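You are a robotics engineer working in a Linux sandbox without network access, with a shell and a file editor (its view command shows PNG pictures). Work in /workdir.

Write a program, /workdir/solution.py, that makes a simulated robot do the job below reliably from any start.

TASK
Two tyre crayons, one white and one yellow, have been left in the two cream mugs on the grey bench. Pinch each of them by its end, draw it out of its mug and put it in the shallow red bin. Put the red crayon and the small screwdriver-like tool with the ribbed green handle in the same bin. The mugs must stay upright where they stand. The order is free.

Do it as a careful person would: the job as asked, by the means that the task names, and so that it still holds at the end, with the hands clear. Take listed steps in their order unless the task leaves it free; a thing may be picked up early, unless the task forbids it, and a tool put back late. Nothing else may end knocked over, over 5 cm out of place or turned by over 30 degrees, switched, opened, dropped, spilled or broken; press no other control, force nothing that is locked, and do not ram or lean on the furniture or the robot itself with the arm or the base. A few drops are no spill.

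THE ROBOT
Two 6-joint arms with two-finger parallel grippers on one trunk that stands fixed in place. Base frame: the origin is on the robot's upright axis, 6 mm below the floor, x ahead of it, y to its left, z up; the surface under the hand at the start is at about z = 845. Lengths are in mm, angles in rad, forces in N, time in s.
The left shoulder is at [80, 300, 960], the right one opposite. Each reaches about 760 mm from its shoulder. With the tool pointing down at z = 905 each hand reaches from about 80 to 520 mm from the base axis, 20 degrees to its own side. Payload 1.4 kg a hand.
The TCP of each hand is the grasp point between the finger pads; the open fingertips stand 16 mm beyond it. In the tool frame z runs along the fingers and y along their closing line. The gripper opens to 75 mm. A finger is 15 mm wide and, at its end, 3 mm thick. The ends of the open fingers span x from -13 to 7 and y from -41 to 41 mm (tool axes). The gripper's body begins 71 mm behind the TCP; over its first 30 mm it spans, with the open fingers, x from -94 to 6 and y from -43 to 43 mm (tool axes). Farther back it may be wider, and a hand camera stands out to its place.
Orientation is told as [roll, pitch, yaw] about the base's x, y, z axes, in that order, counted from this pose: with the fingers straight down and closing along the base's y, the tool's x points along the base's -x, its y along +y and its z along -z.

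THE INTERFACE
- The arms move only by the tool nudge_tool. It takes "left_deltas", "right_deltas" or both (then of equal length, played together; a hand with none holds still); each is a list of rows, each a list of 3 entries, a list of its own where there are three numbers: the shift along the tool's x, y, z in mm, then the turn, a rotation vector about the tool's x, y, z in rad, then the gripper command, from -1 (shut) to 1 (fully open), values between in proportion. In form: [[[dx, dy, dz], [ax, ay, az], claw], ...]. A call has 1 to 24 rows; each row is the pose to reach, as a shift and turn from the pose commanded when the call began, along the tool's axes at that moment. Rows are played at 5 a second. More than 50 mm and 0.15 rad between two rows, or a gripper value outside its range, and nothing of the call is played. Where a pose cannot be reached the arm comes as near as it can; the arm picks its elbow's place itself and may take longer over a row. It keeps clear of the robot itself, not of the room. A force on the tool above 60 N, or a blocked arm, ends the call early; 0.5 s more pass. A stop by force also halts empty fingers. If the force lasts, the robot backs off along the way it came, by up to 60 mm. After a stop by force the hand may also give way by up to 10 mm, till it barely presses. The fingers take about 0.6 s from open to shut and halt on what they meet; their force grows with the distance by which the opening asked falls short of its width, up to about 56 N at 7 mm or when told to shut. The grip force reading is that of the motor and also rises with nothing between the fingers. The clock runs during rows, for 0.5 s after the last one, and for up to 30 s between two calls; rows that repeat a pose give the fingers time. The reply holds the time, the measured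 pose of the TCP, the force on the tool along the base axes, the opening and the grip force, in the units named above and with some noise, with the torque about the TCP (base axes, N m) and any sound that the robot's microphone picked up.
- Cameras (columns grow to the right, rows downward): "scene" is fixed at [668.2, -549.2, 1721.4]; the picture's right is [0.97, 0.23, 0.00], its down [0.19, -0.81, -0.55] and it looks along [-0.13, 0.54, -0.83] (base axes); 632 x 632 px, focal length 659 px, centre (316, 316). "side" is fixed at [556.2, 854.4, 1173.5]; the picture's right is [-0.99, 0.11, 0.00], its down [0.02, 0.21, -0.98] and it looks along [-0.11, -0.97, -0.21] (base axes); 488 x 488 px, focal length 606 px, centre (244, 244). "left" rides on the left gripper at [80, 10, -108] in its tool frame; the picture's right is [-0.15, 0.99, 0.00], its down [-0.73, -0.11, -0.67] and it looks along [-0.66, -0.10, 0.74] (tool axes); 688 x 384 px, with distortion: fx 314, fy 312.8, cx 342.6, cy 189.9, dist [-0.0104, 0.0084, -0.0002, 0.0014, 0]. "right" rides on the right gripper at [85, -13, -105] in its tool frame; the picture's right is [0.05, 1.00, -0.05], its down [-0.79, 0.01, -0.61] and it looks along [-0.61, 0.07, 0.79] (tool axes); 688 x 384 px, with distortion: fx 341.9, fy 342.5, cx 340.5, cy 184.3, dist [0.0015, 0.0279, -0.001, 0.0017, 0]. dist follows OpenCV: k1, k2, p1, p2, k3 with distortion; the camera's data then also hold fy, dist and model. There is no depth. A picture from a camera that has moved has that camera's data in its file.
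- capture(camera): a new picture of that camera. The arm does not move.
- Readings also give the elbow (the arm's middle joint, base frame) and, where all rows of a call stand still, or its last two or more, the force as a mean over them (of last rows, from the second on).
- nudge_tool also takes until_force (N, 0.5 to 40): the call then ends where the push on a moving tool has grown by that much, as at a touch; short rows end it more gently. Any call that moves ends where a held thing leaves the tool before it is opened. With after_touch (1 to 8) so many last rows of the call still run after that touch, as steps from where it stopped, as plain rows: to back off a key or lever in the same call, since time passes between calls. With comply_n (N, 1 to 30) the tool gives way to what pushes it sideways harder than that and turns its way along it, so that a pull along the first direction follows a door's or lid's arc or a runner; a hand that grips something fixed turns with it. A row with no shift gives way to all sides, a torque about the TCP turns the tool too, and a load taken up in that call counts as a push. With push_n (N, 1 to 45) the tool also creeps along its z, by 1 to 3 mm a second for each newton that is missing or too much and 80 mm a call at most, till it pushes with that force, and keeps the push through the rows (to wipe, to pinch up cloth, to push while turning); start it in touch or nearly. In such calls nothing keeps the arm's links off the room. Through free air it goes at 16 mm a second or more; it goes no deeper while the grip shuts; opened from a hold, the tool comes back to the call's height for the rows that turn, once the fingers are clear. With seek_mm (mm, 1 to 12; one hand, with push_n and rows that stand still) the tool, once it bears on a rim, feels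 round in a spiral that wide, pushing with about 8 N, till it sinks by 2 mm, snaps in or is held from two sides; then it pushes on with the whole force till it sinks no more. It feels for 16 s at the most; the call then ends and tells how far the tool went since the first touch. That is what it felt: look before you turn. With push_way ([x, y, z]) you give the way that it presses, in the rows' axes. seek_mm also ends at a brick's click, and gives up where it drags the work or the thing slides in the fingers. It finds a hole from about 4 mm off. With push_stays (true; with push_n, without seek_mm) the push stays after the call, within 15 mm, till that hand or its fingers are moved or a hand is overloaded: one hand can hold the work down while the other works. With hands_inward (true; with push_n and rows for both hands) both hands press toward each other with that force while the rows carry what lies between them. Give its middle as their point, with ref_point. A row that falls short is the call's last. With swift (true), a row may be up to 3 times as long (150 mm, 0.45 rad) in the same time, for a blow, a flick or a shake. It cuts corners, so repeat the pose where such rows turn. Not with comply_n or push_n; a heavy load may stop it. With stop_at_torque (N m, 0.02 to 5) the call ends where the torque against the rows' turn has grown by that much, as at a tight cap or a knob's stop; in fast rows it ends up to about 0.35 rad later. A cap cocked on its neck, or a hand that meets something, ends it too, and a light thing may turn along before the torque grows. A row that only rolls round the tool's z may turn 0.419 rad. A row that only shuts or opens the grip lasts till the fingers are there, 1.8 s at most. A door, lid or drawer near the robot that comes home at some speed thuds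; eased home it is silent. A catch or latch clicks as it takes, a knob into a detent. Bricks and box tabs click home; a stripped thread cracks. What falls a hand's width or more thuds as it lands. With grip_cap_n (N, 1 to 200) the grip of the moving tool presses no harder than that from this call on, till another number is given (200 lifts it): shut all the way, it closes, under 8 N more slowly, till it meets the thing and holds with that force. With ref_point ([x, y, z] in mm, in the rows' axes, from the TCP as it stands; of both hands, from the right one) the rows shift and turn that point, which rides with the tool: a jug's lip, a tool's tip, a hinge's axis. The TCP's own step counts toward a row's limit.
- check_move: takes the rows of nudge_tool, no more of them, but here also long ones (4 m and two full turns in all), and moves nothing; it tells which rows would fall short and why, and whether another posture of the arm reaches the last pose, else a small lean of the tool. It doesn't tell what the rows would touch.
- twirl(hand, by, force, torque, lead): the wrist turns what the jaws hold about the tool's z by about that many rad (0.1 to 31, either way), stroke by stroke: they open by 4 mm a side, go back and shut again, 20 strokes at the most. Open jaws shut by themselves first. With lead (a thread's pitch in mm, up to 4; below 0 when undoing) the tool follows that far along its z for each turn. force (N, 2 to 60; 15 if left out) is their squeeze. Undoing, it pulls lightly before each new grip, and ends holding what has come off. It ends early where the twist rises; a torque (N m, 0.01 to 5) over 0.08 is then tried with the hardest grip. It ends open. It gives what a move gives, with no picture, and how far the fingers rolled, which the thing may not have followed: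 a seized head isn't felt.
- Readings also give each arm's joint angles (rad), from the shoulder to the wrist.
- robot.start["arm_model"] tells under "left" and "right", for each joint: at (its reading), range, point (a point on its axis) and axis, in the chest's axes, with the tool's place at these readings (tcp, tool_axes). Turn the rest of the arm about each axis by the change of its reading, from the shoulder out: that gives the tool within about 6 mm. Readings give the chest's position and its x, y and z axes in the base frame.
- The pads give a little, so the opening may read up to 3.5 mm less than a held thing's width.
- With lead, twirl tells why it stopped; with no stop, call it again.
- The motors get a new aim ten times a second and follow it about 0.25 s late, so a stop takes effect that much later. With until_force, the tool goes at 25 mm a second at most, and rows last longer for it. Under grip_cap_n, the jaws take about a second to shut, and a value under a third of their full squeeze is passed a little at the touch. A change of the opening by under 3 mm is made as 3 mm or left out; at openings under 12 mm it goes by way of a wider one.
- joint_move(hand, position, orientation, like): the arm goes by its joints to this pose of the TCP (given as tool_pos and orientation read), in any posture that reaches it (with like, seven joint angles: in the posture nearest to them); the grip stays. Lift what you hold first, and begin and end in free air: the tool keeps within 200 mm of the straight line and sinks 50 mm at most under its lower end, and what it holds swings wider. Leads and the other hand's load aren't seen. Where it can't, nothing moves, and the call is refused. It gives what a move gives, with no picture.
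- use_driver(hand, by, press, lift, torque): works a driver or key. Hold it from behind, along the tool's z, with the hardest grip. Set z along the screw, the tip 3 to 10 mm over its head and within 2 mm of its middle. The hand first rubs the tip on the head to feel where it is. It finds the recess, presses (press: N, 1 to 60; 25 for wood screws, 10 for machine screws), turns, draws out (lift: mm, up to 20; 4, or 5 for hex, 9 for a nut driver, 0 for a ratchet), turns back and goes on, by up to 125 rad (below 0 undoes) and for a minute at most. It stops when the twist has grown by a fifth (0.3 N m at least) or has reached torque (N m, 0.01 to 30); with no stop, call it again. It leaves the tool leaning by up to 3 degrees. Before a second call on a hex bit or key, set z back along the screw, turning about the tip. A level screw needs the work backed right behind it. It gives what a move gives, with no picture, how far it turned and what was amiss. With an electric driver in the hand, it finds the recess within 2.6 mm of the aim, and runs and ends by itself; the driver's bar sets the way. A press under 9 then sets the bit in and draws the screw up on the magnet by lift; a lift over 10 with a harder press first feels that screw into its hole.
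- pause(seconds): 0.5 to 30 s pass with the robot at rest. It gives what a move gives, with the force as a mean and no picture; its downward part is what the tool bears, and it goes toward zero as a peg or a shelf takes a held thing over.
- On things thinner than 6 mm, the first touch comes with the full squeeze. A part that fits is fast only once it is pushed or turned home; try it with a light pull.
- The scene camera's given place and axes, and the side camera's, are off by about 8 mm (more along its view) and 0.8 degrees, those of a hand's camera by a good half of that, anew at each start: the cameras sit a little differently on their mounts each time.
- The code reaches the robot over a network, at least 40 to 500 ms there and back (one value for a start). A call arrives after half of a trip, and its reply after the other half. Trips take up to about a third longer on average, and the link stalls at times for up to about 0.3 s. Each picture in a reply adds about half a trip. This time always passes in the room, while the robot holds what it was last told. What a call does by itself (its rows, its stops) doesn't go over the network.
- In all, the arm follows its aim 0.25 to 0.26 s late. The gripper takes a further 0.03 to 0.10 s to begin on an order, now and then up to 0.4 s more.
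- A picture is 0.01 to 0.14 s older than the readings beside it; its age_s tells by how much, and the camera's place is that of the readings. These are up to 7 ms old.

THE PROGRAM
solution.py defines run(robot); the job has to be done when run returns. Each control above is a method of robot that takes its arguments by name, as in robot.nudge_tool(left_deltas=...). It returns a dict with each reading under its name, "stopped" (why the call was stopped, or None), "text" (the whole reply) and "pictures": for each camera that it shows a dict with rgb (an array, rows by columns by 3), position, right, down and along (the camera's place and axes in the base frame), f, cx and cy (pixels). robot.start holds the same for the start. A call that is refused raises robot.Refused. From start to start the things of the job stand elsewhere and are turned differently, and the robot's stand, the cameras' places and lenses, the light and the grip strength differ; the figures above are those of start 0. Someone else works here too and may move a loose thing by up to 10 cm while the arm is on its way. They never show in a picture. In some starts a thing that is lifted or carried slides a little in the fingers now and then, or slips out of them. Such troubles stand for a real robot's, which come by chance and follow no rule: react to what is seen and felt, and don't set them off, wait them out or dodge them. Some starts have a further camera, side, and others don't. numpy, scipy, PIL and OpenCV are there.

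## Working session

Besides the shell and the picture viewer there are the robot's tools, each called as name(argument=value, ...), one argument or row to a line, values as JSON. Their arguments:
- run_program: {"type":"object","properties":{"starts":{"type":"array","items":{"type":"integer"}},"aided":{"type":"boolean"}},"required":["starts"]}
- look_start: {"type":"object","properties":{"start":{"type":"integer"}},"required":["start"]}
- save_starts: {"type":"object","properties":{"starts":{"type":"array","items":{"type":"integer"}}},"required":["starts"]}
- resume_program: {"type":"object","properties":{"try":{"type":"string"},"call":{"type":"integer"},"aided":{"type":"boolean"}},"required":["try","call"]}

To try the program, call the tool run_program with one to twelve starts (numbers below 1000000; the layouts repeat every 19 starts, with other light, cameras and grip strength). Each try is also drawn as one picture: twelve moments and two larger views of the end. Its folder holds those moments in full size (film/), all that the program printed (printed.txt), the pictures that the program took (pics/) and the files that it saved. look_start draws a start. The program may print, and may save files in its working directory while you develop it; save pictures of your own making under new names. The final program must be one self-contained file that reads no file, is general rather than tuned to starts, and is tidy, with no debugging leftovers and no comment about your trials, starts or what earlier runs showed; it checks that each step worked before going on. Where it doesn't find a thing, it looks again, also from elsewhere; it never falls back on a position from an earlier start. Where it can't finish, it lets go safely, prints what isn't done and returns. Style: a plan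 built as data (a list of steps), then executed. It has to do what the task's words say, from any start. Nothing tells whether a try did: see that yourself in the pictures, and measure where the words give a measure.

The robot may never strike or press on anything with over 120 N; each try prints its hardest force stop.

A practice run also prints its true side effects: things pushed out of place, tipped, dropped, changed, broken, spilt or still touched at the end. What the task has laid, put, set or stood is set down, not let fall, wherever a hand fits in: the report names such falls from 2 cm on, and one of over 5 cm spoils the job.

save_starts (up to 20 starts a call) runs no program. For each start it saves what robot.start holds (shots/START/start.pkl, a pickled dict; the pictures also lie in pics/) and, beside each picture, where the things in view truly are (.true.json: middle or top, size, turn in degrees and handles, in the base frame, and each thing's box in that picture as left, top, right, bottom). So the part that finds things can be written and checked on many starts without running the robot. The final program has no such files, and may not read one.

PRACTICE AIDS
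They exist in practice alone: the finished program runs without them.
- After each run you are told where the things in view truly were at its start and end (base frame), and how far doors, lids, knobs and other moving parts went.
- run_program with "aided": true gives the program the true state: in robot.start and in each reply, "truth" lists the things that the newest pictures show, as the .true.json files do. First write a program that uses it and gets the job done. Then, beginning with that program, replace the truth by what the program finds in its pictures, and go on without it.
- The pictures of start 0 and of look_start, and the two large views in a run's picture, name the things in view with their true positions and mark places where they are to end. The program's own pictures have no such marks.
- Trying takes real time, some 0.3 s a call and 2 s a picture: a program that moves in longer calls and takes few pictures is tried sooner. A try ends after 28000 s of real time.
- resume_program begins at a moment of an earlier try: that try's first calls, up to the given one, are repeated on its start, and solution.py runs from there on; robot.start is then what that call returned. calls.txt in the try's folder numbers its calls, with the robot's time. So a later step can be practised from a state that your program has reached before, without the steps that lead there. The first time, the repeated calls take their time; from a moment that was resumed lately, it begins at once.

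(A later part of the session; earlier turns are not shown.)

```bash
cd /workdir && ls -la dev dev/src && wc -l dev/src/*.py && cat dev/src/10_head.py dev/src/20_shapes.py dev/src/25_arm.py
```

```text
dev:
total 11508
drwxr-xr-x 3 agent agent    4096 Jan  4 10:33 .
drwxr-xr-x 7 agent agent    4096 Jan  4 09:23 ..
-rw-r--r-- 1 agent agent    5822 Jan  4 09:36 003_start13.cams
-rw-r--r-- 1 agent agent    2306 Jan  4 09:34 003_start13.e
-rw-r--r-- 1 agent agent    5822 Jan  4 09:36 003_start4.cams
-rw-r--r-- 1 agent agent    2306 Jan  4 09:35 003_start4.e
-rw-r--r-- 1 agent agent    5822 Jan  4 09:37 003_start7.cams
-rw-r--r-- 1 agent agent    2306 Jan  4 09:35 003_start7.e
-rw-r--r-- 1 agent agent  318149 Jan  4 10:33 a.png
-rw-r--r-- 1 agent agent    2204 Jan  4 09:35 bund.py
-rw-r--r-- 1 agent agent    2848 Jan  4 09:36 bund2.py
-rw-r--r-- 1 agent agent    3036 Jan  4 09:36 bund3.py
-rw-r--r-- 1 agent agent    2351 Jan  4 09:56 col.py
-rw-r--r-- 1 agent agent    2693 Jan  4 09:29 exp2.py
-rw-r--r-- 1 agent agent    1058 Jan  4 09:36 exp3.py
-rw-r--r-- 1 agent agent    1908 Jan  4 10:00 exp4.py
-rw-r--r-- 1 agent agent    1674 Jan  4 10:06 exp5.py
-rw-r--r-- 1 agent agent     743 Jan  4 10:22 exp6.py
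-rw-r--r-- 1 agent agent    1318 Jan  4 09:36 expbase.py
-rw-r--r-- 1 agent agent    2243 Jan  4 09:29 kin.py
-rw-r--r-- 1 agent agent 3521347 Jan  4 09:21 m0.png
-rw-r--r-- 1 agent agent 3196325 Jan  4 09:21 m1.png
-rw-r--r-- 1 agent agent 3404558 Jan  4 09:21 m2.png
-rw-r--r-- 1 agent agent 1199585 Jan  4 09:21 m3.png
-rw-r--r-- 1 agent agent     773 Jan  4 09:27 mont.py
-rw-r--r-- 1 agent agent    7818 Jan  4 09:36 off.py
-rw-r--r-- 1 agent agent    2510 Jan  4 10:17 replay.py
drwxr-xr-x 2 agent agent    4096 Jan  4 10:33 src
-rw-r--r-- 1 agent agent     991 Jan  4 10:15 t1.py
-rw-r--r-- 1 agent agent    3215 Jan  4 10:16 t2.py
-rw-r--r-- 1 agent agent    1461 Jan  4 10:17 t3.py
-rw-r--r-- 1 agent agent    2923 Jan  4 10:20 t4.py
-rw-r--r-- 1 agent agent    1207 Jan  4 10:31 t5.py
-rw-r--r-- 1 agent agent    1317 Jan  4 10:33 t6.py

dev/src:
total 76
drwxr-xr-x 2 agent agent  4096 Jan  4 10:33 .
drwxr-xr-x 3 agent agent  4096 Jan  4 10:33 ..
-rw-r--r-- 1 agent agent  2948 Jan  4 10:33 10_head.py
-rw-r--r-- 1 agent agent  4836 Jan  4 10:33 20_shapes.py
-rw-r--r-- 1 agent agent  7765 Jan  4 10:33 25_arm.py
-rw-r--r-- 1 agent agent  6397 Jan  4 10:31 30_pictures.py
-rw-r--r-- 1 agent agent 12958 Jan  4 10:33 40_world.py
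-rw-r--r-- 1 agent agent  8694 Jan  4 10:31 45_find.py
-rw-r--r-- 1 agent agent 10018 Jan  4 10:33 60_plan.py
   95 dev/src/10_head.py
  100 dev/src/20_shapes.py
  136 dev/src/25_arm.py
  112 dev/src/30_pictures.py
  252 dev/src/40_world.py
  153 dev/src/45_find.py
  190 dev/src/60_plan.py
 1038 total
"""Clear three tyre crayons and a valve core driver into the red bin.

The outlines of the things and of the fingers are fitted to every picture, which
tells where the things are and how far the arms' readings are off.  The job itself
is the list of steps that make_plan builds and run executes.

Units are mm, rad and N.  A pose is a 4 x 4 matrix; most functions also take stacks.
"""
import itertools
from dataclasses import dataclass

import cv2
import numpy as np
from scipy import ndimage
from scipy.spatial.transform import Rotation

HANDS = ("left", "right")
X, Y, Z = np.eye(3)
TOOL_DOWN = np.diag([-1.0, 1.0, -1.0])
WORK_AREA = ((220, 900), (-620, 660))   # x and y range of the bench that is searched
START_HEIGHT = 47.0                     # about how far over the bench the hands start
CELL = 10                               # size of a cell in the map of other things
RELEASE = 8.0                           # how far the fingers open to let a thing go


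class Trouble(Exception):
    """A step did not work out as planned."""


# ----------------------------------------------------------------------------- geometry

def pose(rotation=np.eye(3), position=(0, 0, 0)):
    rotation, position = np.asarray(rotation, float), np.asarray(position, float)
    result = np.zeros(np.broadcast_shapes(rotation.shape[:-2], position.shape[:-1]) + (4, 4))
    result[..., :3, :3], result[..., :3, 3], result[..., 3, 3] = rotation, position, 1
    return result


def shift(vector):
    return pose(position=vector)


def turn(axis, angle):
    """Rotation matrices about a unit axis."""
    vector = np.asarray(angle, float)[..., None] * axis
    return Rotation.from_rotvec(vector.reshape(-1, 3)).as_matrix().reshape(vector.shape + (3,))


def turn_about(point, axis, angle):
    return shift(point) @ pose(turn(axis, angle)) @ shift(-point)


def twist(vector):
    """The pose made of a shift and a rotation vector."""
    return pose(turn(vector[..., 3:], 1), vector[..., :3])


def frame(x_axis, y_axis):
    return np.stack(np.broadcast_arrays(x_axis, y_axis, np.cross(x_axis, y_axis)), -1)


def apply(transform, points):
    """Transforms points of shape (..., n, 3)."""
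    return points @ np.swapaxes(transform[..., :3, :3], -1, -2) + transform[..., None, :3, 3]


def spot(transform, point):
    """Transforms one point."""
    return apply(transform, np.asarray(point, float)[..., None, :])[..., 0, :]


def norm(vectors):
    return np.sqrt(np.einsum("...i,...i", vectors, vectors))


def unit(vectors):
    return vectors / np.maximum(norm(vectors), 1e-9)[..., None]


def ramp(value, low, high):
    return np.clip((value - low) / (high - low), 0, 1)


def lack(value, wanted):
    return np.maximum(wanted - value, 0)


def grid(*ranges):
    """All combinations of the given values, one to a row."""
    return np.stack(np.meshgrid(*ranges, indexing="ij"), -1).reshape(-1, len(ranges)).astype(float)


inverse = np.linalg.inv


# ------------------------------------------------------------------------------- shapes
# A shape has convex parts, given by their corners, from which its outline in a picture
# is drawn, and a distance function for what it hides and what would touch it.

def rings(profile, axis, sides):
    """Corners of a turned body, from (radius, place along the axis) pairs."""
    spokes = turn(axis, np.arange(sides) * 2 * np.pi / sides) @ Y
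    return np.concatenate([radius * spokes + place * axis for radius, place in profile])


def box_distance(points, corners):
    beyond = np.maximum(corners.min(0) - points, points - corners.max(0))
    x, y, z = np.moveaxis(beyond, -1, 0)
    return norm(np.maximum(beyond, 0)) + np.minimum(np.maximum(np.maximum(x, y), z), 0)


class Mug:
    """Stands on its origin, with the handle toward x."""
    height, floor, lip, wall = 95.0, 7.0, 38.2, 2.0     # lip: middle radius; wall: half of it
    rest, middle, size_spread = 0.0, 48 * Z, 0.01
    parts = [rings([(35.6, 0), (38.1, 3), (40.2, 93), (39.6, 94.4), (38.2, 95)], Z, 48)]
    mouth = rings([(lip, height - wall)], Z, 48)
    handle = np.array([[x, 0.0, z] for x, z in ((48, 79), (54, 81), (59, 80), (63, 77), (69, 67),
                                                (72, 55), (69, 42), (63, 31), (54, 21))])

    def distance(self, points):
        x, y, z = np.moveaxis(points, -1, 0)
        radius, level = np.hypot(x, y), np.clip(z, 0, self.height - self.wall)
        side = np.hypot(radius - self.lip + 0.022 * (self.height - level), z - level) - self.wall
        loop = np.hypot(np.hypot(x - 41, z - 51) - 32, y) - 7
        return np.minimum(side, np.maximum(loop, self.lip - x))


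class Bin:
    """Stands on its origin, long along x, with the low wall toward -y."""
    length, width, height, low, wall, floor = 76.5, 52.5, 46.5, 24.0, 2.5, 3.0
    rest, middle, size_spread, mouth = 0.0, 20 * Z, 0.04, None
    parts = [grid([-length, length], [-width, width], [0, floor]),
             grid([-length, length], [width - wall, width], [0, height]),
             grid([-length, length], [-width, wall - width], [0, low]),
             grid([-length, wall - length], [-width, width], [0, height]),
             grid([length - wall, length], [-width, width], [0, height])]

    def distance(self, points):
        return np.min([box_distance(points, part) for part in self.parts[1:]], 0)

    def room(self, points):
        """How far inside the walls the points are, seen from above."""
        return (np.array([self.length, self.width]) - self.wall - np.abs(points[..., :2])).min(-1)


class Rod:
    """A turned thing with its blunt end at the origin and its point toward x."""
    size_spread, mouth = 0.01, None

    def __init__(self, *profiles):
        self.parts = [rings(profile, X, 16) for profile in profiles]
        self.radii, self.places = np.concatenate(profiles).T
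        self.rest, self.body = profiles[0][1]           # radius and length of the thick part
        self.length, self.middle = self.places[-1], self.body / 2 * X

    def radius(self, place):
        return np.interp(place, self.places, self.radii)

    def distance(self, points):
        side = norm(points[..., 1:]) - self.radius(points[..., 0])
        end = np.abs(points[..., 0] - self.length / 2) - self.length / 2
        return np.where(end > 0, np.hypot(end, np.maximum(side, 0)), side)

    def beads(self, count=13):
        """Centres and radii of balls that fill it."""
        places = np.linspace(self.rest / 2, self.length - 2, count)
        return places[:, None] * X, self.radius(places)


class Fingers:
    """Two wedges in the tool frame, the given width apart."""
    places = np.array([-62.0, -50.0, -46.0, -10.0, 0.0, 16.0])      # along the tool's z
    outer = np.array([24.0, 24.0, 22.3, 7.4, 5.7, 2.8])             # y beyond the pad
    inner = np.array([3.4, 3.4, 3.1, 0.75, 0.1, 0.1])
    slant = np.array([-92.0, -92.0, -61.3, -28.1, -19.0, -4.5])     # x of the slanting edge
    edge, mouth = 6.5, None                                         # x of the straight edge

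    def __init__(self, width):
        self.width = width
        self.parts = [self.corners(self.places[i:i + 2]) * [1, side, 1]
                      for side in (1, -1) for i in range(len(self.places) - 1)]

    def corners(self, z):
        """The corners of the +y finger's cross-sections at the places z."""
        outer, inner, slant = (np.interp(z, self.places, v) for v in (self.outer, self.inner, self.slant))
        return np.concatenate([np.stack(np.broadcast_arrays(x, self.width / 2 + y, z), -1)
                               for x in (self.edge, slant) for y in (outer, inner)])


MUG, BIN = Mug(), Bin()
CRAYON = Rod([(8.1, 0), (8.1, 99), (2.0, 115)])
DRIVER = Rod([(10.7, 0), (10.7, 68)], [(1.7, 68.1), (1.7, 120)])


# --------------------------------------------------------------------------------- arms

class Arm:
    """Kinematics and motion of one arm, in terms of what its motors read.

    A posture is: base yaw, shoulder, elbow, wrist pitch, wrist side tilt, roll.
    """
    FRICTION = np.array([0.004, 0.012, 0.003, 0.002, 0.004, 0.005])    # lag of a moving joint
    GIVE = 0.0014 * np.array([[0, 7.8, 0, 0, 0, 0], [0, 4.6, 4.6, 0, 0, 0], [0, 1.3, 1.3, 3.0, 0, 0]])
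    LOWEST = np.array([-1.6, -1.3, 0.52, -1.47, -1.4, -2.0])
    HIGHEST = np.array([1.6, 1.9, 2.85, 1.47, 1.4, 2.0])
    REST = np.array([0.0, -0.65, 2.05, 0.95, 0.0, 0.0])
    MAX_WIDTH, MAX_ROWS = 75.0, 24

    def __init__(self, robot, name):
        self.robot, self.name = robot, name
        model, chest = robot.start["arm_model"][name], robot.start["chest position"]
        base, shoulder, _, elbow, pitch, tilt, roll = np.array(model["point"]) + chest
        roll_axis, forearm = np.array(model["axis"][6]), pitch - elbow
        wrist = roll + roll_axis * ((tilt - roll) @ roll_axis)
        self.base = np.array([base[0], base[1], shoulder[2]])
        self.offset = norm(shoulder - self.base)
        self.links = norm(np.array([elbow - shoulder, forearm, wrist - pitch]))
        self.crook = model["at"][1] + model["at"][3] - np.arctan2(norm(forearm[:2]), forearm[2])
        self.wrist = np.array(model["tool_axes"]) @ (wrist - model["tcp"] - chest)
        self.read(robot.start)
        self.camera = spot(inverse(self.forward(self.posture)), robot.start["pictures"][name]["position"])
        self.aim, self.opening = self.posture, min(self.width, self.MAX_WIDTH)

    def slopes(self, posture):
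        """The angles of upper arm, forearm and last link from the upright."""
        return np.cumsum(posture[..., 1:4], -1) - [0, self.crook, 0]

    def sag(self, posture):
        """About how far each joint gives under the arm's weight."""
        return np.sin(self.slopes(posture)) @ self.GIVE

    def joints(self, posture):
        """The places of the elbow and of the two wrist joints."""
        slopes, yaw = self.slopes(posture), posture[..., :1]
        out = self.offset + np.cumsum(np.sin(slopes) * self.links, -1)
        up = np.cumsum(np.cos(slopes) * self.links, -1)
        return self.base + np.stack([out * np.cos(yaw), out * np.sin(yaw), up], -1)

    def forward(self, posture):
        yaw, shoulder, elbow, pitch, tilt, roll = np.moveaxis(posture, -1, 0)
        rotation = turn(Z, yaw) @ turn(Y, shoulder + elbow + pitch) @ turn(X, tilt) @ turn(Z, roll)
        return pose(rotation, self.joints(posture)[..., 2, :] - rotation @ self.wrist)

    def backward(self, tool):
        """The posture for a tool pose; the elbow comes out straight where it is too far."""
        wrist = spot(tool, self.wrist) - self.base
        yaw = np.arctan2(wrist[..., 1], wrist[..., 0])
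        rest = turn(Z, -yaw) @ tool[..., :3, :3]
        slope = np.arctan2(rest[..., 0, 2], rest[..., 2, 2]) % (2 * np.pi)
        tilt = -np.arcsin(np.clip(rest[..., 1, 2], -1, 1))
        roll = np.arctan2(rest[..., 1, 0], rest[..., 1, 1])
        upper, fore, last = self.links
        out = norm(wrist[..., :2]) - self.offset - last * np.sin(slope)
        up = wrist[..., 2] - last * np.cos(slope)
        bend = np.arccos(np.clip((out**2 + up**2 - upper**2 - fore**2) / (2 * upper * fore), -1, 1))
        shoulder = np.arctan2(out, up) - np.arctan2(fore * np.sin(bend), upper + fore * np.cos(bend))
        elbow = bend + self.crook
        return np.stack([yaw, shoulder, elbow, slope - shoulder - elbow, tilt, roll], -1)

    def slack(self, posture):
        """How far the posture is from the nearest joint limit; below 0 it is out of reach."""
        return np.minimum(posture - self.LOWEST, self.HIGHEST - posture).min(-1)

    def read(self, reply):
        rotation = Rotation.from_euler("xyz", reply[f"{self.name}_orientation"]).as_matrix()
        self.posture = self.backward(pose(rotation @ TOOL_DOWN, reply[f"{self.name}_tool_pos"]))
        self.width = reply[f"{self.name}_gripper_width"]
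        self.force = np.array(reply[f"{self.name}_force"])

    def play(self, aims, openings=None, **options):
        """Sends one row for each aim."""
        openings = np.broadcast_to(self.opening if openings is None else openings, len(aims))
        for first in range(0, len(aims), self.MAX_ROWS):
            batch = slice(first, first + self.MAX_ROWS)
            steps = inverse(self.forward(self.aim)) @ self.forward(np.array(aims[batch]))
            rows = [[step[:3, 3].tolist(), Rotation.from_matrix(step[:3, :3]).as_rotvec().tolist(),
                     float(2 * opening / self.MAX_WIDTH - 1)]
                    for step, opening in zip(steps, openings[batch])]
            reply = self.robot.nudge_tool(**{f"{self.name}_deltas": rows}, **options)
            self.read(reply)
            self.aim, self.opening = aims[batch][-1], openings[batch][-1]
            if reply["stopped"] or "out of reach" in reply["text"]:
                self.aim = self.posture
                raise Trouble(f"the {self.name} arm stopped: {reply['stopped'] or 'out of reach'}")

    def anchor(self):
        """Gives the arm an absolute aim where it stands, so that rows count from a known pose."""
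        tool, self.aim = self.forward(self.posture), self.posture
        angles = Rotation.from_matrix(tool[:3, :3] @ TOOL_DOWN).as_euler("xyz")
        self.read(self.robot.joint_move(hand=self.name, position=tool[:3, 3].tolist(),
                                        orientation=angles.tolist()))

    def grip(self, opening, force=200):
        self.play([self.aim] * 2, opening, grip_cap_n=force)

    def follow(self, postures, pace=30.0, opening=None):
        """Moves through the postures at about pace mm a row, leading each joint by its lag."""
        path = np.vstack([self.posture, postures])
        if self.slack(path[1:]).min() < -0.045:
            raise Trouble(f"the {self.name} arm cannot reach that far")
        tools = self.forward(path)
        steps = inverse(tools[:-1]) @ tools[1:]
        lengths = np.maximum(norm(steps[:, :3, 3]), 350 * Rotation.from_matrix(steps[:, :3, :3]).magnitude())
        way = np.concatenate([[0], np.cumsum(lengths + 1e-6)])
        count = int(way[-1] / pace) + 3
        speeds = np.minimum(np.minimum(np.arange(count) + 1, count - np.arange(count)), 3)
        shares = np.concatenate([[0], np.cumsum(speeds)]) / speeds.sum()
        rows = np.stack([np.interp(shares * way[-1], way, joint) for joint in path.T], -1)
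        lead, aims = np.clip(self.aim - self.posture, -2 * self.FRICTION, 2 * self.FRICTION), []
        for before, after in zip(rows, rows[1:]):
            wanted = np.sign(after - before) * self.FRICTION
            lacking = np.where((wanted - lead) * wanted > 0, wanted - lead, 0)
            lead = lead + lacking * ramp(np.abs(after - before), 0, 0.003)
            aims.append(after + lead)
        self.play(aims, opening)

    def settle(self, posture, tolerance=1.0):
        """Works off what friction has left of the way there, mainly with the light wrist joints."""
        goal, ease = self.forward(posture)[:3, 3], np.array([0.3, 0.35, 0.5, 1, 1, 0])
        for _ in range(5):
            places = self.forward(self.posture + 1e-3 * ease * np.eye(7, 6, -1))[:, :3, 3]
            error, slopes = goal - places[0], (places[1:] - places[0]) / 1e-3
            print("   settle", error.round(1))  #DEV
            if norm(error) < tolerance:
                break
            change = ease * (slopes @ np.linalg.solve(slopes.T @ slopes + 50**2 * np.eye(3), error))
            self.play([self.aim + change])
        return norm(goal - self.forward(self.posture)[:3, 3])
```

```bash
cd /workdir && cat dev/src/30_pictures.py dev/src/40_world.py
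```

```text
# ----------------------------------------------------------------------------- pictures
# A tone is brightness, red less green and green less blue, in logarithms and counted from
# the grey of the bench.  A colour gives for each of these where it fades in and out.

ANY = (-9, -8, 8, 9)
COLOURS = {
    "red": (ANY, (0.4, 0.65, 8, 9), (-9, -8, 0.45, 0.7)),
    "green": (ANY, (-9, -8, -0.25, -0.1), (-0.1, 0.1, 8, 9)),
    "yellow": (ANY, (-0.3, -0.1, 0.35, 0.5), (0.3, 0.6, 8, 9)),
    "brass": (ANY, (-0.1, 0.0, 0.35, 0.5), (0.1, 0.3, 8, 9)),
    "cream": ((-0.4, 0.15, 8, 9), (-0.25, -0.12, 0.15, 0.35), (-0.2, -0.02, 0.3, 0.45)),
    "white": ((-0.7, -0.2, 8, 9), (-0.25, -0.12, 0.2, 0.45), (-0.35, -0.2, 0.15, 0.35)),
    "black": ((-9, -8, 0.0, 1.2), (-0.5, -0.25, 0.25, 0.6), (-0.6, -0.3, 0.3, 0.6)),
    "grey": ((-0.55, -0.45, 8, 9), (-0.3, -0.2, 0.1, 0.25), (-0.4, -0.3, 0.1, 0.2)),
}


def likeness(tones, colours):
    """From 0 to 1, how much the tones look like one of the colours."""
    return np.max([np.prod([np.interp(tones[..., i], fades, [0, 1, 1, 0])
                            for i, fades in enumerate(COLOURS[colour])], 0)
                   for colour in colours.split()], 0)


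def sample(image, pixels):
    rows = pixels.reshape(-1, pixels.shape[-2], 2).astype(np.float32)
    values = cv2.remap(image, rows, None, cv2.INTER_LINEAR, borderMode=cv2.BORDER_REPLICATE)
    return values.reshape(pixels.shape[:-1] + image.shape[2:])


class Picture:
    """An undistorted picture, with the readings of the arm that carries its camera."""

    def __init__(self, camera, data, arm):
        self.camera = camera
        self.focal = np.array([data["f"], data.get("fy", data["f"])])
        self.centre = np.array([data["cx"], data["cy"]])
        self.size = np.array(data["rgb"].shape[1::-1])
        lens = np.block([[np.diag(self.focal), self.centre[:, None]], [Z]])
        source, _ = cv2.initUndistortRectifyMap(lens, np.array(data.get("dist", [0.0] * 5)), None,
                                                lens, tuple(self.size), cv2.CV_32FC2)
        self.rgb = cv2.GaussianBlur(sample(data["rgb"].astype(np.float32), source), (0, 0), 0.7)
        red, green, blue = np.moveaxis(np.log(self.rgb + 8), -1, 0)
        self.tones = np.dstack([(red + green + blue) / 3, red - green, green - blue])
        axes = Rotation.from_matrix(np.transpose([data["right"], data["down"], data["along"]]))
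        self.mount = self.nominal = pose(axes.as_matrix(), data["position"])
        inside = ((source > 0) & (source < self.size - 1)).all(-1)
        self.valid = self.unhidden = ndimage.binary_erosion(inside, iterations=4).astype(np.uint8)
        if arm:
            self.posture, self.fingers = arm.posture, Fingers(arm.width)
            self.mount = inverse(arm.forward(arm.posture)) @ self.nominal

    def project(self, points):
        """The pixels of points in the camera's frame."""
        return points[..., :2] / np.maximum(points[..., 2:], 5) * self.focal + self.centre

    def silhouette(self, shape, placing, margin=0):
        mask = np.zeros_like(self.valid)
        for part in shape.parts:
            corners = np.round(8 * self.project(apply(placing, part))).astype(np.int32)
            cv2.fillConvexPoly(mask, cv2.convexHull(corners), 1, shift=3)
        return cv2.dilate(mask, np.ones((2 * margin + 1,) * 2, np.uint8))

    def border(self, corners, placing):
        """Points round a convex part as the camera sees it, and their outward directions."""
        seen = apply(placing, corners)
        pixels = self.project(seen)
        loop = cv2.convexHull(pixels.astype(np.float32), returnPoints=False)[:, 0]
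        loop = np.append(loop, loop[0])
        sides = np.diff(pixels[loop], axis=0)
        way = np.concatenate([[0], np.cumsum(np.minimum(norm(sides), 400) + 1e-6)])
        stops = np.arange(0.5, way[-1], np.clip(way[-1] / 60, 3, 8))
        points = np.stack([np.interp(stops, way, axis) for axis in corners[loop].T], -1)
        return points, unit(sides[np.searchsorted(way, stops) - 1, ::-1] * [1, -1])

    def outline(self, shape, placing):
        """The same for a whole shape, with the near lip of its mouth if it has one."""
        borders = [self.border(part, placing) for part in shape.parts]
        points, outward = (np.concatenate(values) for values in zip(*borders))
        own = self.silhouette(shape, placing)
        outer = sample(own, self.project(apply(placing, points)) + 2.5 * outward) == 0
        points, outward = points[outer], outward[outer]
        if shape.mouth is not None:
            lip, away = self.border(shape.mouth, placing)
            across = away @ placing[:2, :3]
            near = (across * unit(lip * [1, 1, 0])).sum(-1) > 0
            near &= unit(lip[:, :2]) @ unit(inverse(placing)[:2, 3]) > 0.45
            points = np.vstack([points, (lip - shape.wall * across)[near]])
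            outward = np.vstack([outward, -away[near]])
        return points, outward

    def evidence(self, pixels, outward, colours, span=1.8):
        """From 0 to 1, how much each place looks like the edge of a thing of that colour."""
        inner, outer = (sample(self.tones, pixels + side * outward) for side in (-span, span))
        contrast = norm(inner - outer)
        return likeness(inner, colours) * contrast**2 / (contrast**2 + 0.1**2)

    def edges(self, pixels, outward, colours, reach):
        """The nearest such edges along the outward directions, and how sure each is."""
        steps = np.arange(-reach - 2, reach + 2.1, 0.5)
        lines = pixels[:, None] + steps[:, None] * outward[:, None]
        lines = lines + np.array([-1.5, 0, 1.5])[:, None, None, None] * outward[:, None, ::-1] * [1, -1]
        tones, rgb = sample(self.tones, lines).mean(0), sample(self.rgb, lines).mean(0)
        contrast, change = (norm(np.gradient(values, 0.5, axis=1)) for values in (tones, rgb))
        merit = (contrast >= ndimage.maximum_filter1d(contrast, 5, axis=1)) * ramp(contrast, 0.012, 0.06)
        merit = merit * np.roll(likeness(tones, colours), 4, axis=1) * (np.abs(steps) <= reach)
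        best = (merit * np.exp(-(steps / reach)**2)).argmax(1)
        weights = change**2 * (np.abs(steps - steps[best, None]) < 1.6) + 1e-9
        offsets = weights @ steps / weights.sum(1)
        return pixels + offsets[:, None] * outward, merit[np.arange(len(best)), best]


# ------------------------------------------------------------------ what is where

@dataclass(eq=False)
class Thing:
    name: str
    shape: object
    colours: str
    carrier: object = None      # a hand's name, another thing, or None for the bench
    base: np.ndarray = None     # its pose on the carrier; None while it has not been found
    views: dict = None          # the last pictures that showed it, each with its pose in them


class Belief:
    """A normal distribution over named groups of unknowns."""

    def __init__(self):
        self.slots, self.mean, self.covariance = {}, np.zeros(0), np.zeros((0, 0))

    def reset(self, name, spreads):
        if name not in self.slots:
            self.slots[name] = len(self.mean) + np.arange(len(spreads))
            self.mean, self.covariance = (np.pad(v, (0, len(spreads))) for v in (self.mean, self.covariance))
        slot = self.slots[name]
        self.mean[slot] = self.covariance[slot] = self.covariance[:, slot] = 0
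        self.loosen(name, spreads)

    def loosen(self, name, spreads):
        self.covariance[self.slots[name], self.slots[name]] += np.square(spreads) + 1e-10

    def get(self, name, state=None):
        return (self.mean if state is None else state)[..., self.slots[name]]

    def slopes(self, function, state):
        """The value of a function of the unknowns and its derivatives."""
        values = function(state + 1e-5 * np.eye(len(state) + 1, len(state), -1))
        return values[0], (values[1:] - values[0]).T / 1e-5

    def update(self, state, errors, slopes, weights):
        """The mean, covariance and surprise that follow from errors measured at the state."""
        prior = inverse(self.covariance)
        covariance = inverse(prior + slopes.T * weights @ slopes)
        change = covariance @ (slopes.T * weights) @ (slopes @ (state - self.mean) - errors)
        return self.mean + change, (covariance + covariance.T) / 2, np.sqrt(change @ prior @ change)


class World:
    """The things' poses and the errors of arms and cameras, estimated together from pictures."""
    FREE = [12, 12, 0.2, 0.002, 0.002, 0.15]    # spread of a thing newly found on a level surface
    ARM_ERRORS = {"base": [12, 12, 12, 0.01, 0.01, 0], "joints": [0.015] * 3 + [0.05] * 3,
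                  "play": [0.0012] * 3 + [0.003] * 3, "sag": [0.6] * 6, "mount": [4, 4, 7] + [0.007] * 3}

    def __init__(self, robot, arms):
        self.robot, self.arms = robot, arms
        self.bin = Thing("red bin", BIN, "red")
        self.mugs = [Thing(f"{side} mug", MUG, "cream") for side in HANDS]
        self.rods = {name: Thing(name, shape, colours) for name, shape, colours in (
            ("green tool", DRIVER, "green brass"), ("red crayon", CRAYON, "red"),
            ("yellow crayon", CRAYON, "yellow"), ("white crayon", CRAYON, "white"))}
        self.things = [self.bin, *self.mugs, *self.rods.values()]
        self.level = min(arm.forward(arm.posture)[2, 3] for arm in arms.values()) - START_HEIGHT
        self.greys, self.clutter = {}, None
        self.belief = Belief()
        self.belief.reset("bench", [10])
        self.belief.reset("scene", [8, 8, 14, 0.015, 0.015, 0.015])
        for hand, name in itertools.product(HANDS, self.ARM_ERRORS):
            self.belief.reset((hand, name), self.ARM_ERRORS[name])
        for thing in self.things:
            self.belief.reset(thing, np.zeros(6))
            self.belief.reset((thing, "size"), [thing.shape.size_spread])

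    def known(self):
        return [thing for thing in self.things if thing.base is not None]

    def bench(self, state=None):
        return self.level + self.belief.get("bench", state)[..., 0]

    def misreading(self, hand, posture, state=None):
        joints, play, sag = (self.belief.get((hand, name), state) for name in ("joints", "play", "sag"))
        return joints + play + (1 + sag) * self.arms[hand].sag(posture)

    def footing(self, hand, state=None):
        base = self.arms[hand].base
        return shift(base) @ twist(self.belief.get((hand, "base"), state)) @ shift(-base)

    def tool(self, hand, posture=None, state=None):
        """Where the tool truly is at a posture as read."""
        arm = self.arms[hand]
        posture = arm.posture if posture is None else posture
        return self.footing(hand, state) @ arm.forward(posture + self.misreading(hand, posture, state))

    def posture(self, hand, tool):
        """The posture as read at which the tool truly has that pose."""
        posture = self.arms[hand].backward(inverse(self.footing(hand)) @ tool)
        return posture - self.misreading(hand, posture)

    def camera(self, picture, state=None):
        if picture.camera not in HANDS:
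            return picture.mount @ twist(self.belief.get("scene", state))
        error = twist(self.belief.get((picture.camera, "mount"), state))
        return self.tool(picture.camera, picture.posture, state) @ picture.mount @ error

    def pose(self, item, state=None):
        """The pose of a thing, a hand or the bench."""
        if item is None:
            return shift(np.multiply.outer(self.bench(state), Z))
        if item in HANDS:
            return self.tool(item, state=state)
        placed = self.pose(item.carrier, state) @ item.base
        return placed @ twist(self.belief.get(item, state)) if item in self.things else placed

    def scale(self, thing, state=None):
        growth = self.belief.get((thing, "size"), state)[..., None] if thing in self.things else 0
        return pose((1 + growth) * np.eye(3))

    def solid(self, thing, state=None):
        """Carries the thing's shape to its true place and size."""
        return self.pose(thing, state) @ self.scale(thing, state)

    def middle(self, thing):
        return spot(self.pose(thing), thing.shape.middle)

    def put(self, thing, carrier, where, spreads):
        thing.base, thing.carrier, thing.views = inverse(self.pose(carrier)) @ where, carrier, {}
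        self.belief.reset(thing, spreads)

    def correct(self, thing, change):
        """Moves the estimate of a thing in its own frame and keeps its pictures."""
        views = {picture: placing @ change for picture, placing in thing.views.items()}
        self.put(thing, thing.carrier, self.pose(thing) @ change, np.multiply(self.FREE, 0.25))
        thing.views = views

    def distance(self, points, things):
        """How far the points are from the nearest of the things, up to 70 mm."""
        result = np.full(points.shape[:-1], 70.0)
        for thing in things:
            near = norm(points - self.middle(thing)) < 150
            distances = thing.shape.distance(apply(inverse(self.solid(thing)), points[near]))
            result[near] = np.minimum(result[near], distances)
        return result

    def visible(self, picture, thing, camera, solid):
        """The part of the thing's outline that nothing known hides, and its share of the whole."""
        placing = inverse(camera) @ solid
        points, outward = picture.outline(thing.shape, placing)
        seen = apply(placing, points)
        pixels = picture.project(seen)
        if not len(points):
            return points, pixels, outward, 0
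        if thing in self.things:
            free = (sample(picture.unhidden, pixels) > 0) & (seen[:, 2] > 30)
        else:
            free = (sample(picture.valid, pixels) > 0) & (points[:, 2] > -28)
        starts = apply(solid, points)
        rays, lengths = unit(camera[:3, 3] - starts), norm(camera[:3, 3] - starts)
        for other in self.known():
            offsets = spot(self.solid(other), other.shape.middle) - starts
            along = (offsets * rays).sum(-1)
            near = free & (norm(offsets - along[:, None] * rays) < 100) & (along > -100) & (along < lengths + 100)
            if other is not thing and near.any():
                steps = np.clip(along[near, None] + np.arange(-99, 100, 3), 4, lengths[near, None])
                trail = starts[near, None] + steps[..., None] * rays[near, None]
                free[near] = self.distance(trail, [other]).min(-1) > 0.6
        return points[free], pixels[free], outward[free], free.mean()

    def match(self, picture, thing, needed=0.45):
        """Fits the thing's outline near where it is expected.

        Gives the share of the outline that was found, or None where too little is in view.
        """
        belief, state = self.belief, self.belief.mean

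        def view(state):
            return self.visible(picture, thing, self.camera(picture, state), self.solid(thing, state))

        def project(states):
            placings = inverse(self.camera(picture, states)) @ self.solid(thing, states)
            return picture.project(apply(placings, points))

        points, pixels, outward, share = view(state)
        if len(points) < 10:
            return None
        _, slopes = belief.slopes(lambda states: project(states).mean(1), state)
        spread = slopes @ belief.covariance @ slopes.T + np.eye(2)
        limits = np.minimum(np.sqrt(np.diag(spread)) * 3.5, 90) // 1.5
        if limits.max() > 20 and share < 0.6 and thing.carrier is None:
            return None
        shifts = 1.5 * grid(*(np.arange(-limit, limit + 1) for limit in limits))
        merit = picture.evidence(pixels + shifts[:, None], outward, thing.colours, 2.5).mean(1)
        pixels = pixels + shifts[np.argmax(merit - 0.01 * (shifts @ inverse(spread) * shifts).sum(1))]
        for reach in (8, 6, 4, 3, 2)[0 if limits.max() > 8 else 2:]:
            edges, sureness = picture.edges(pixels, outward, thing.colours, reach)
            misses = ((pixels - edges) * outward).sum(1) / 2
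            for _ in range(3):
                errors, slopes = belief.slopes(lambda states: ((project(states) - edges) * outward).sum(-1), state)
                weights = sureness / ((reach / 3)**2 + misses**2) * min(1, 16 / len(points))
                better, covariance, surprise = belief.update(state, errors, slopes, weights)
                state, misses = better, errors + slopes @ (better - state)
            points, pixels, outward, _ = view(state)
            if len(points) < 8:
                return 0
        edges, sureness = picture.edges(pixels, outward, thing.colours, 2)
        support = np.mean((sureness > 0.2) & (norm(edges - pixels) < 1.5))
        self.last = (support, surprise, len(points))  #DEV
        if support < needed or surprise > 7:
            return 0
        belief.mean, belief.covariance = state, covariance
        return support

    def capture(self, camera):
        picture = Picture(camera, self.robot.capture(camera=camera)["pictures"][camera], self.arms.get(camera))
        if camera not in self.greys:
            bench = grid(np.arange(350, 700, 10), np.arange(-350, 350, 10), [self.bench()])
            pixels = picture.project(apply(inverse(picture.nominal), bench))
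            self.greys[camera] = np.median(sample(picture.tones, pixels)[sample(picture.valid, pixels) > 0], 0)
        picture.tones -= self.greys[camera]
        if camera in HANDS:
            self.match(picture, Thing("fingers", picture.fingers, "black", camera, pose()))
            placing = inverse(self.camera(picture)) @ self.tool(camera)
            picture.unhidden = picture.valid & ~picture.silhouette(picture.fingers, placing, 4)
        return picture

    def fit(self, picture):
        """Fits all known things to the picture, doubting the arm's errors anew if they fit badly."""
        belief, hand = self.belief, picture.camera
        before, outcomes = (belief.mean, belief.covariance), []
        for doubt in (0.01, 0.3, 1) if hand in HANDS else (0,):
            belief.mean, belief.covariance = (values.copy() for values in before)
            if doubt:
                belief.reset((hand, "play"), self.ARM_ERRORS["play"])
                for name in ("base", "joints"):
                    belief.loosen((hand, name), np.multiply(doubt, self.ARM_ERRORS[name]))
            shares = {thing: self.match(picture, thing) for thing in self.known()[::-1 if doubt == 1 else 1]}
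            found = [thing for thing in shares if shares[thing]]
            if not outcomes or len(found) > 1:
                merit = sum(shares[thing] for thing in found) - 0.4 * bool(outcomes)
                outcomes.append((merit, belief.mean, belief.covariance, found))
            if sum(share - 0.7 for share in shares.values() if share is not None) >= 0:
                break
        _, belief.mean, belief.covariance, found = max(outcomes, key=lambda outcome: outcome[0])
        picture.pose = self.camera(picture)
        for thing in found:
            self.note(picture, thing)
        return picture

    def note(self, picture, thing):
        thing.views = dict(list(thing.views.items())[-7:])
        thing.views[picture] = inverse(self.camera(picture)) @ self.pose(thing)

    def look(self, camera):
        return self.fit(self.capture(camera))
```

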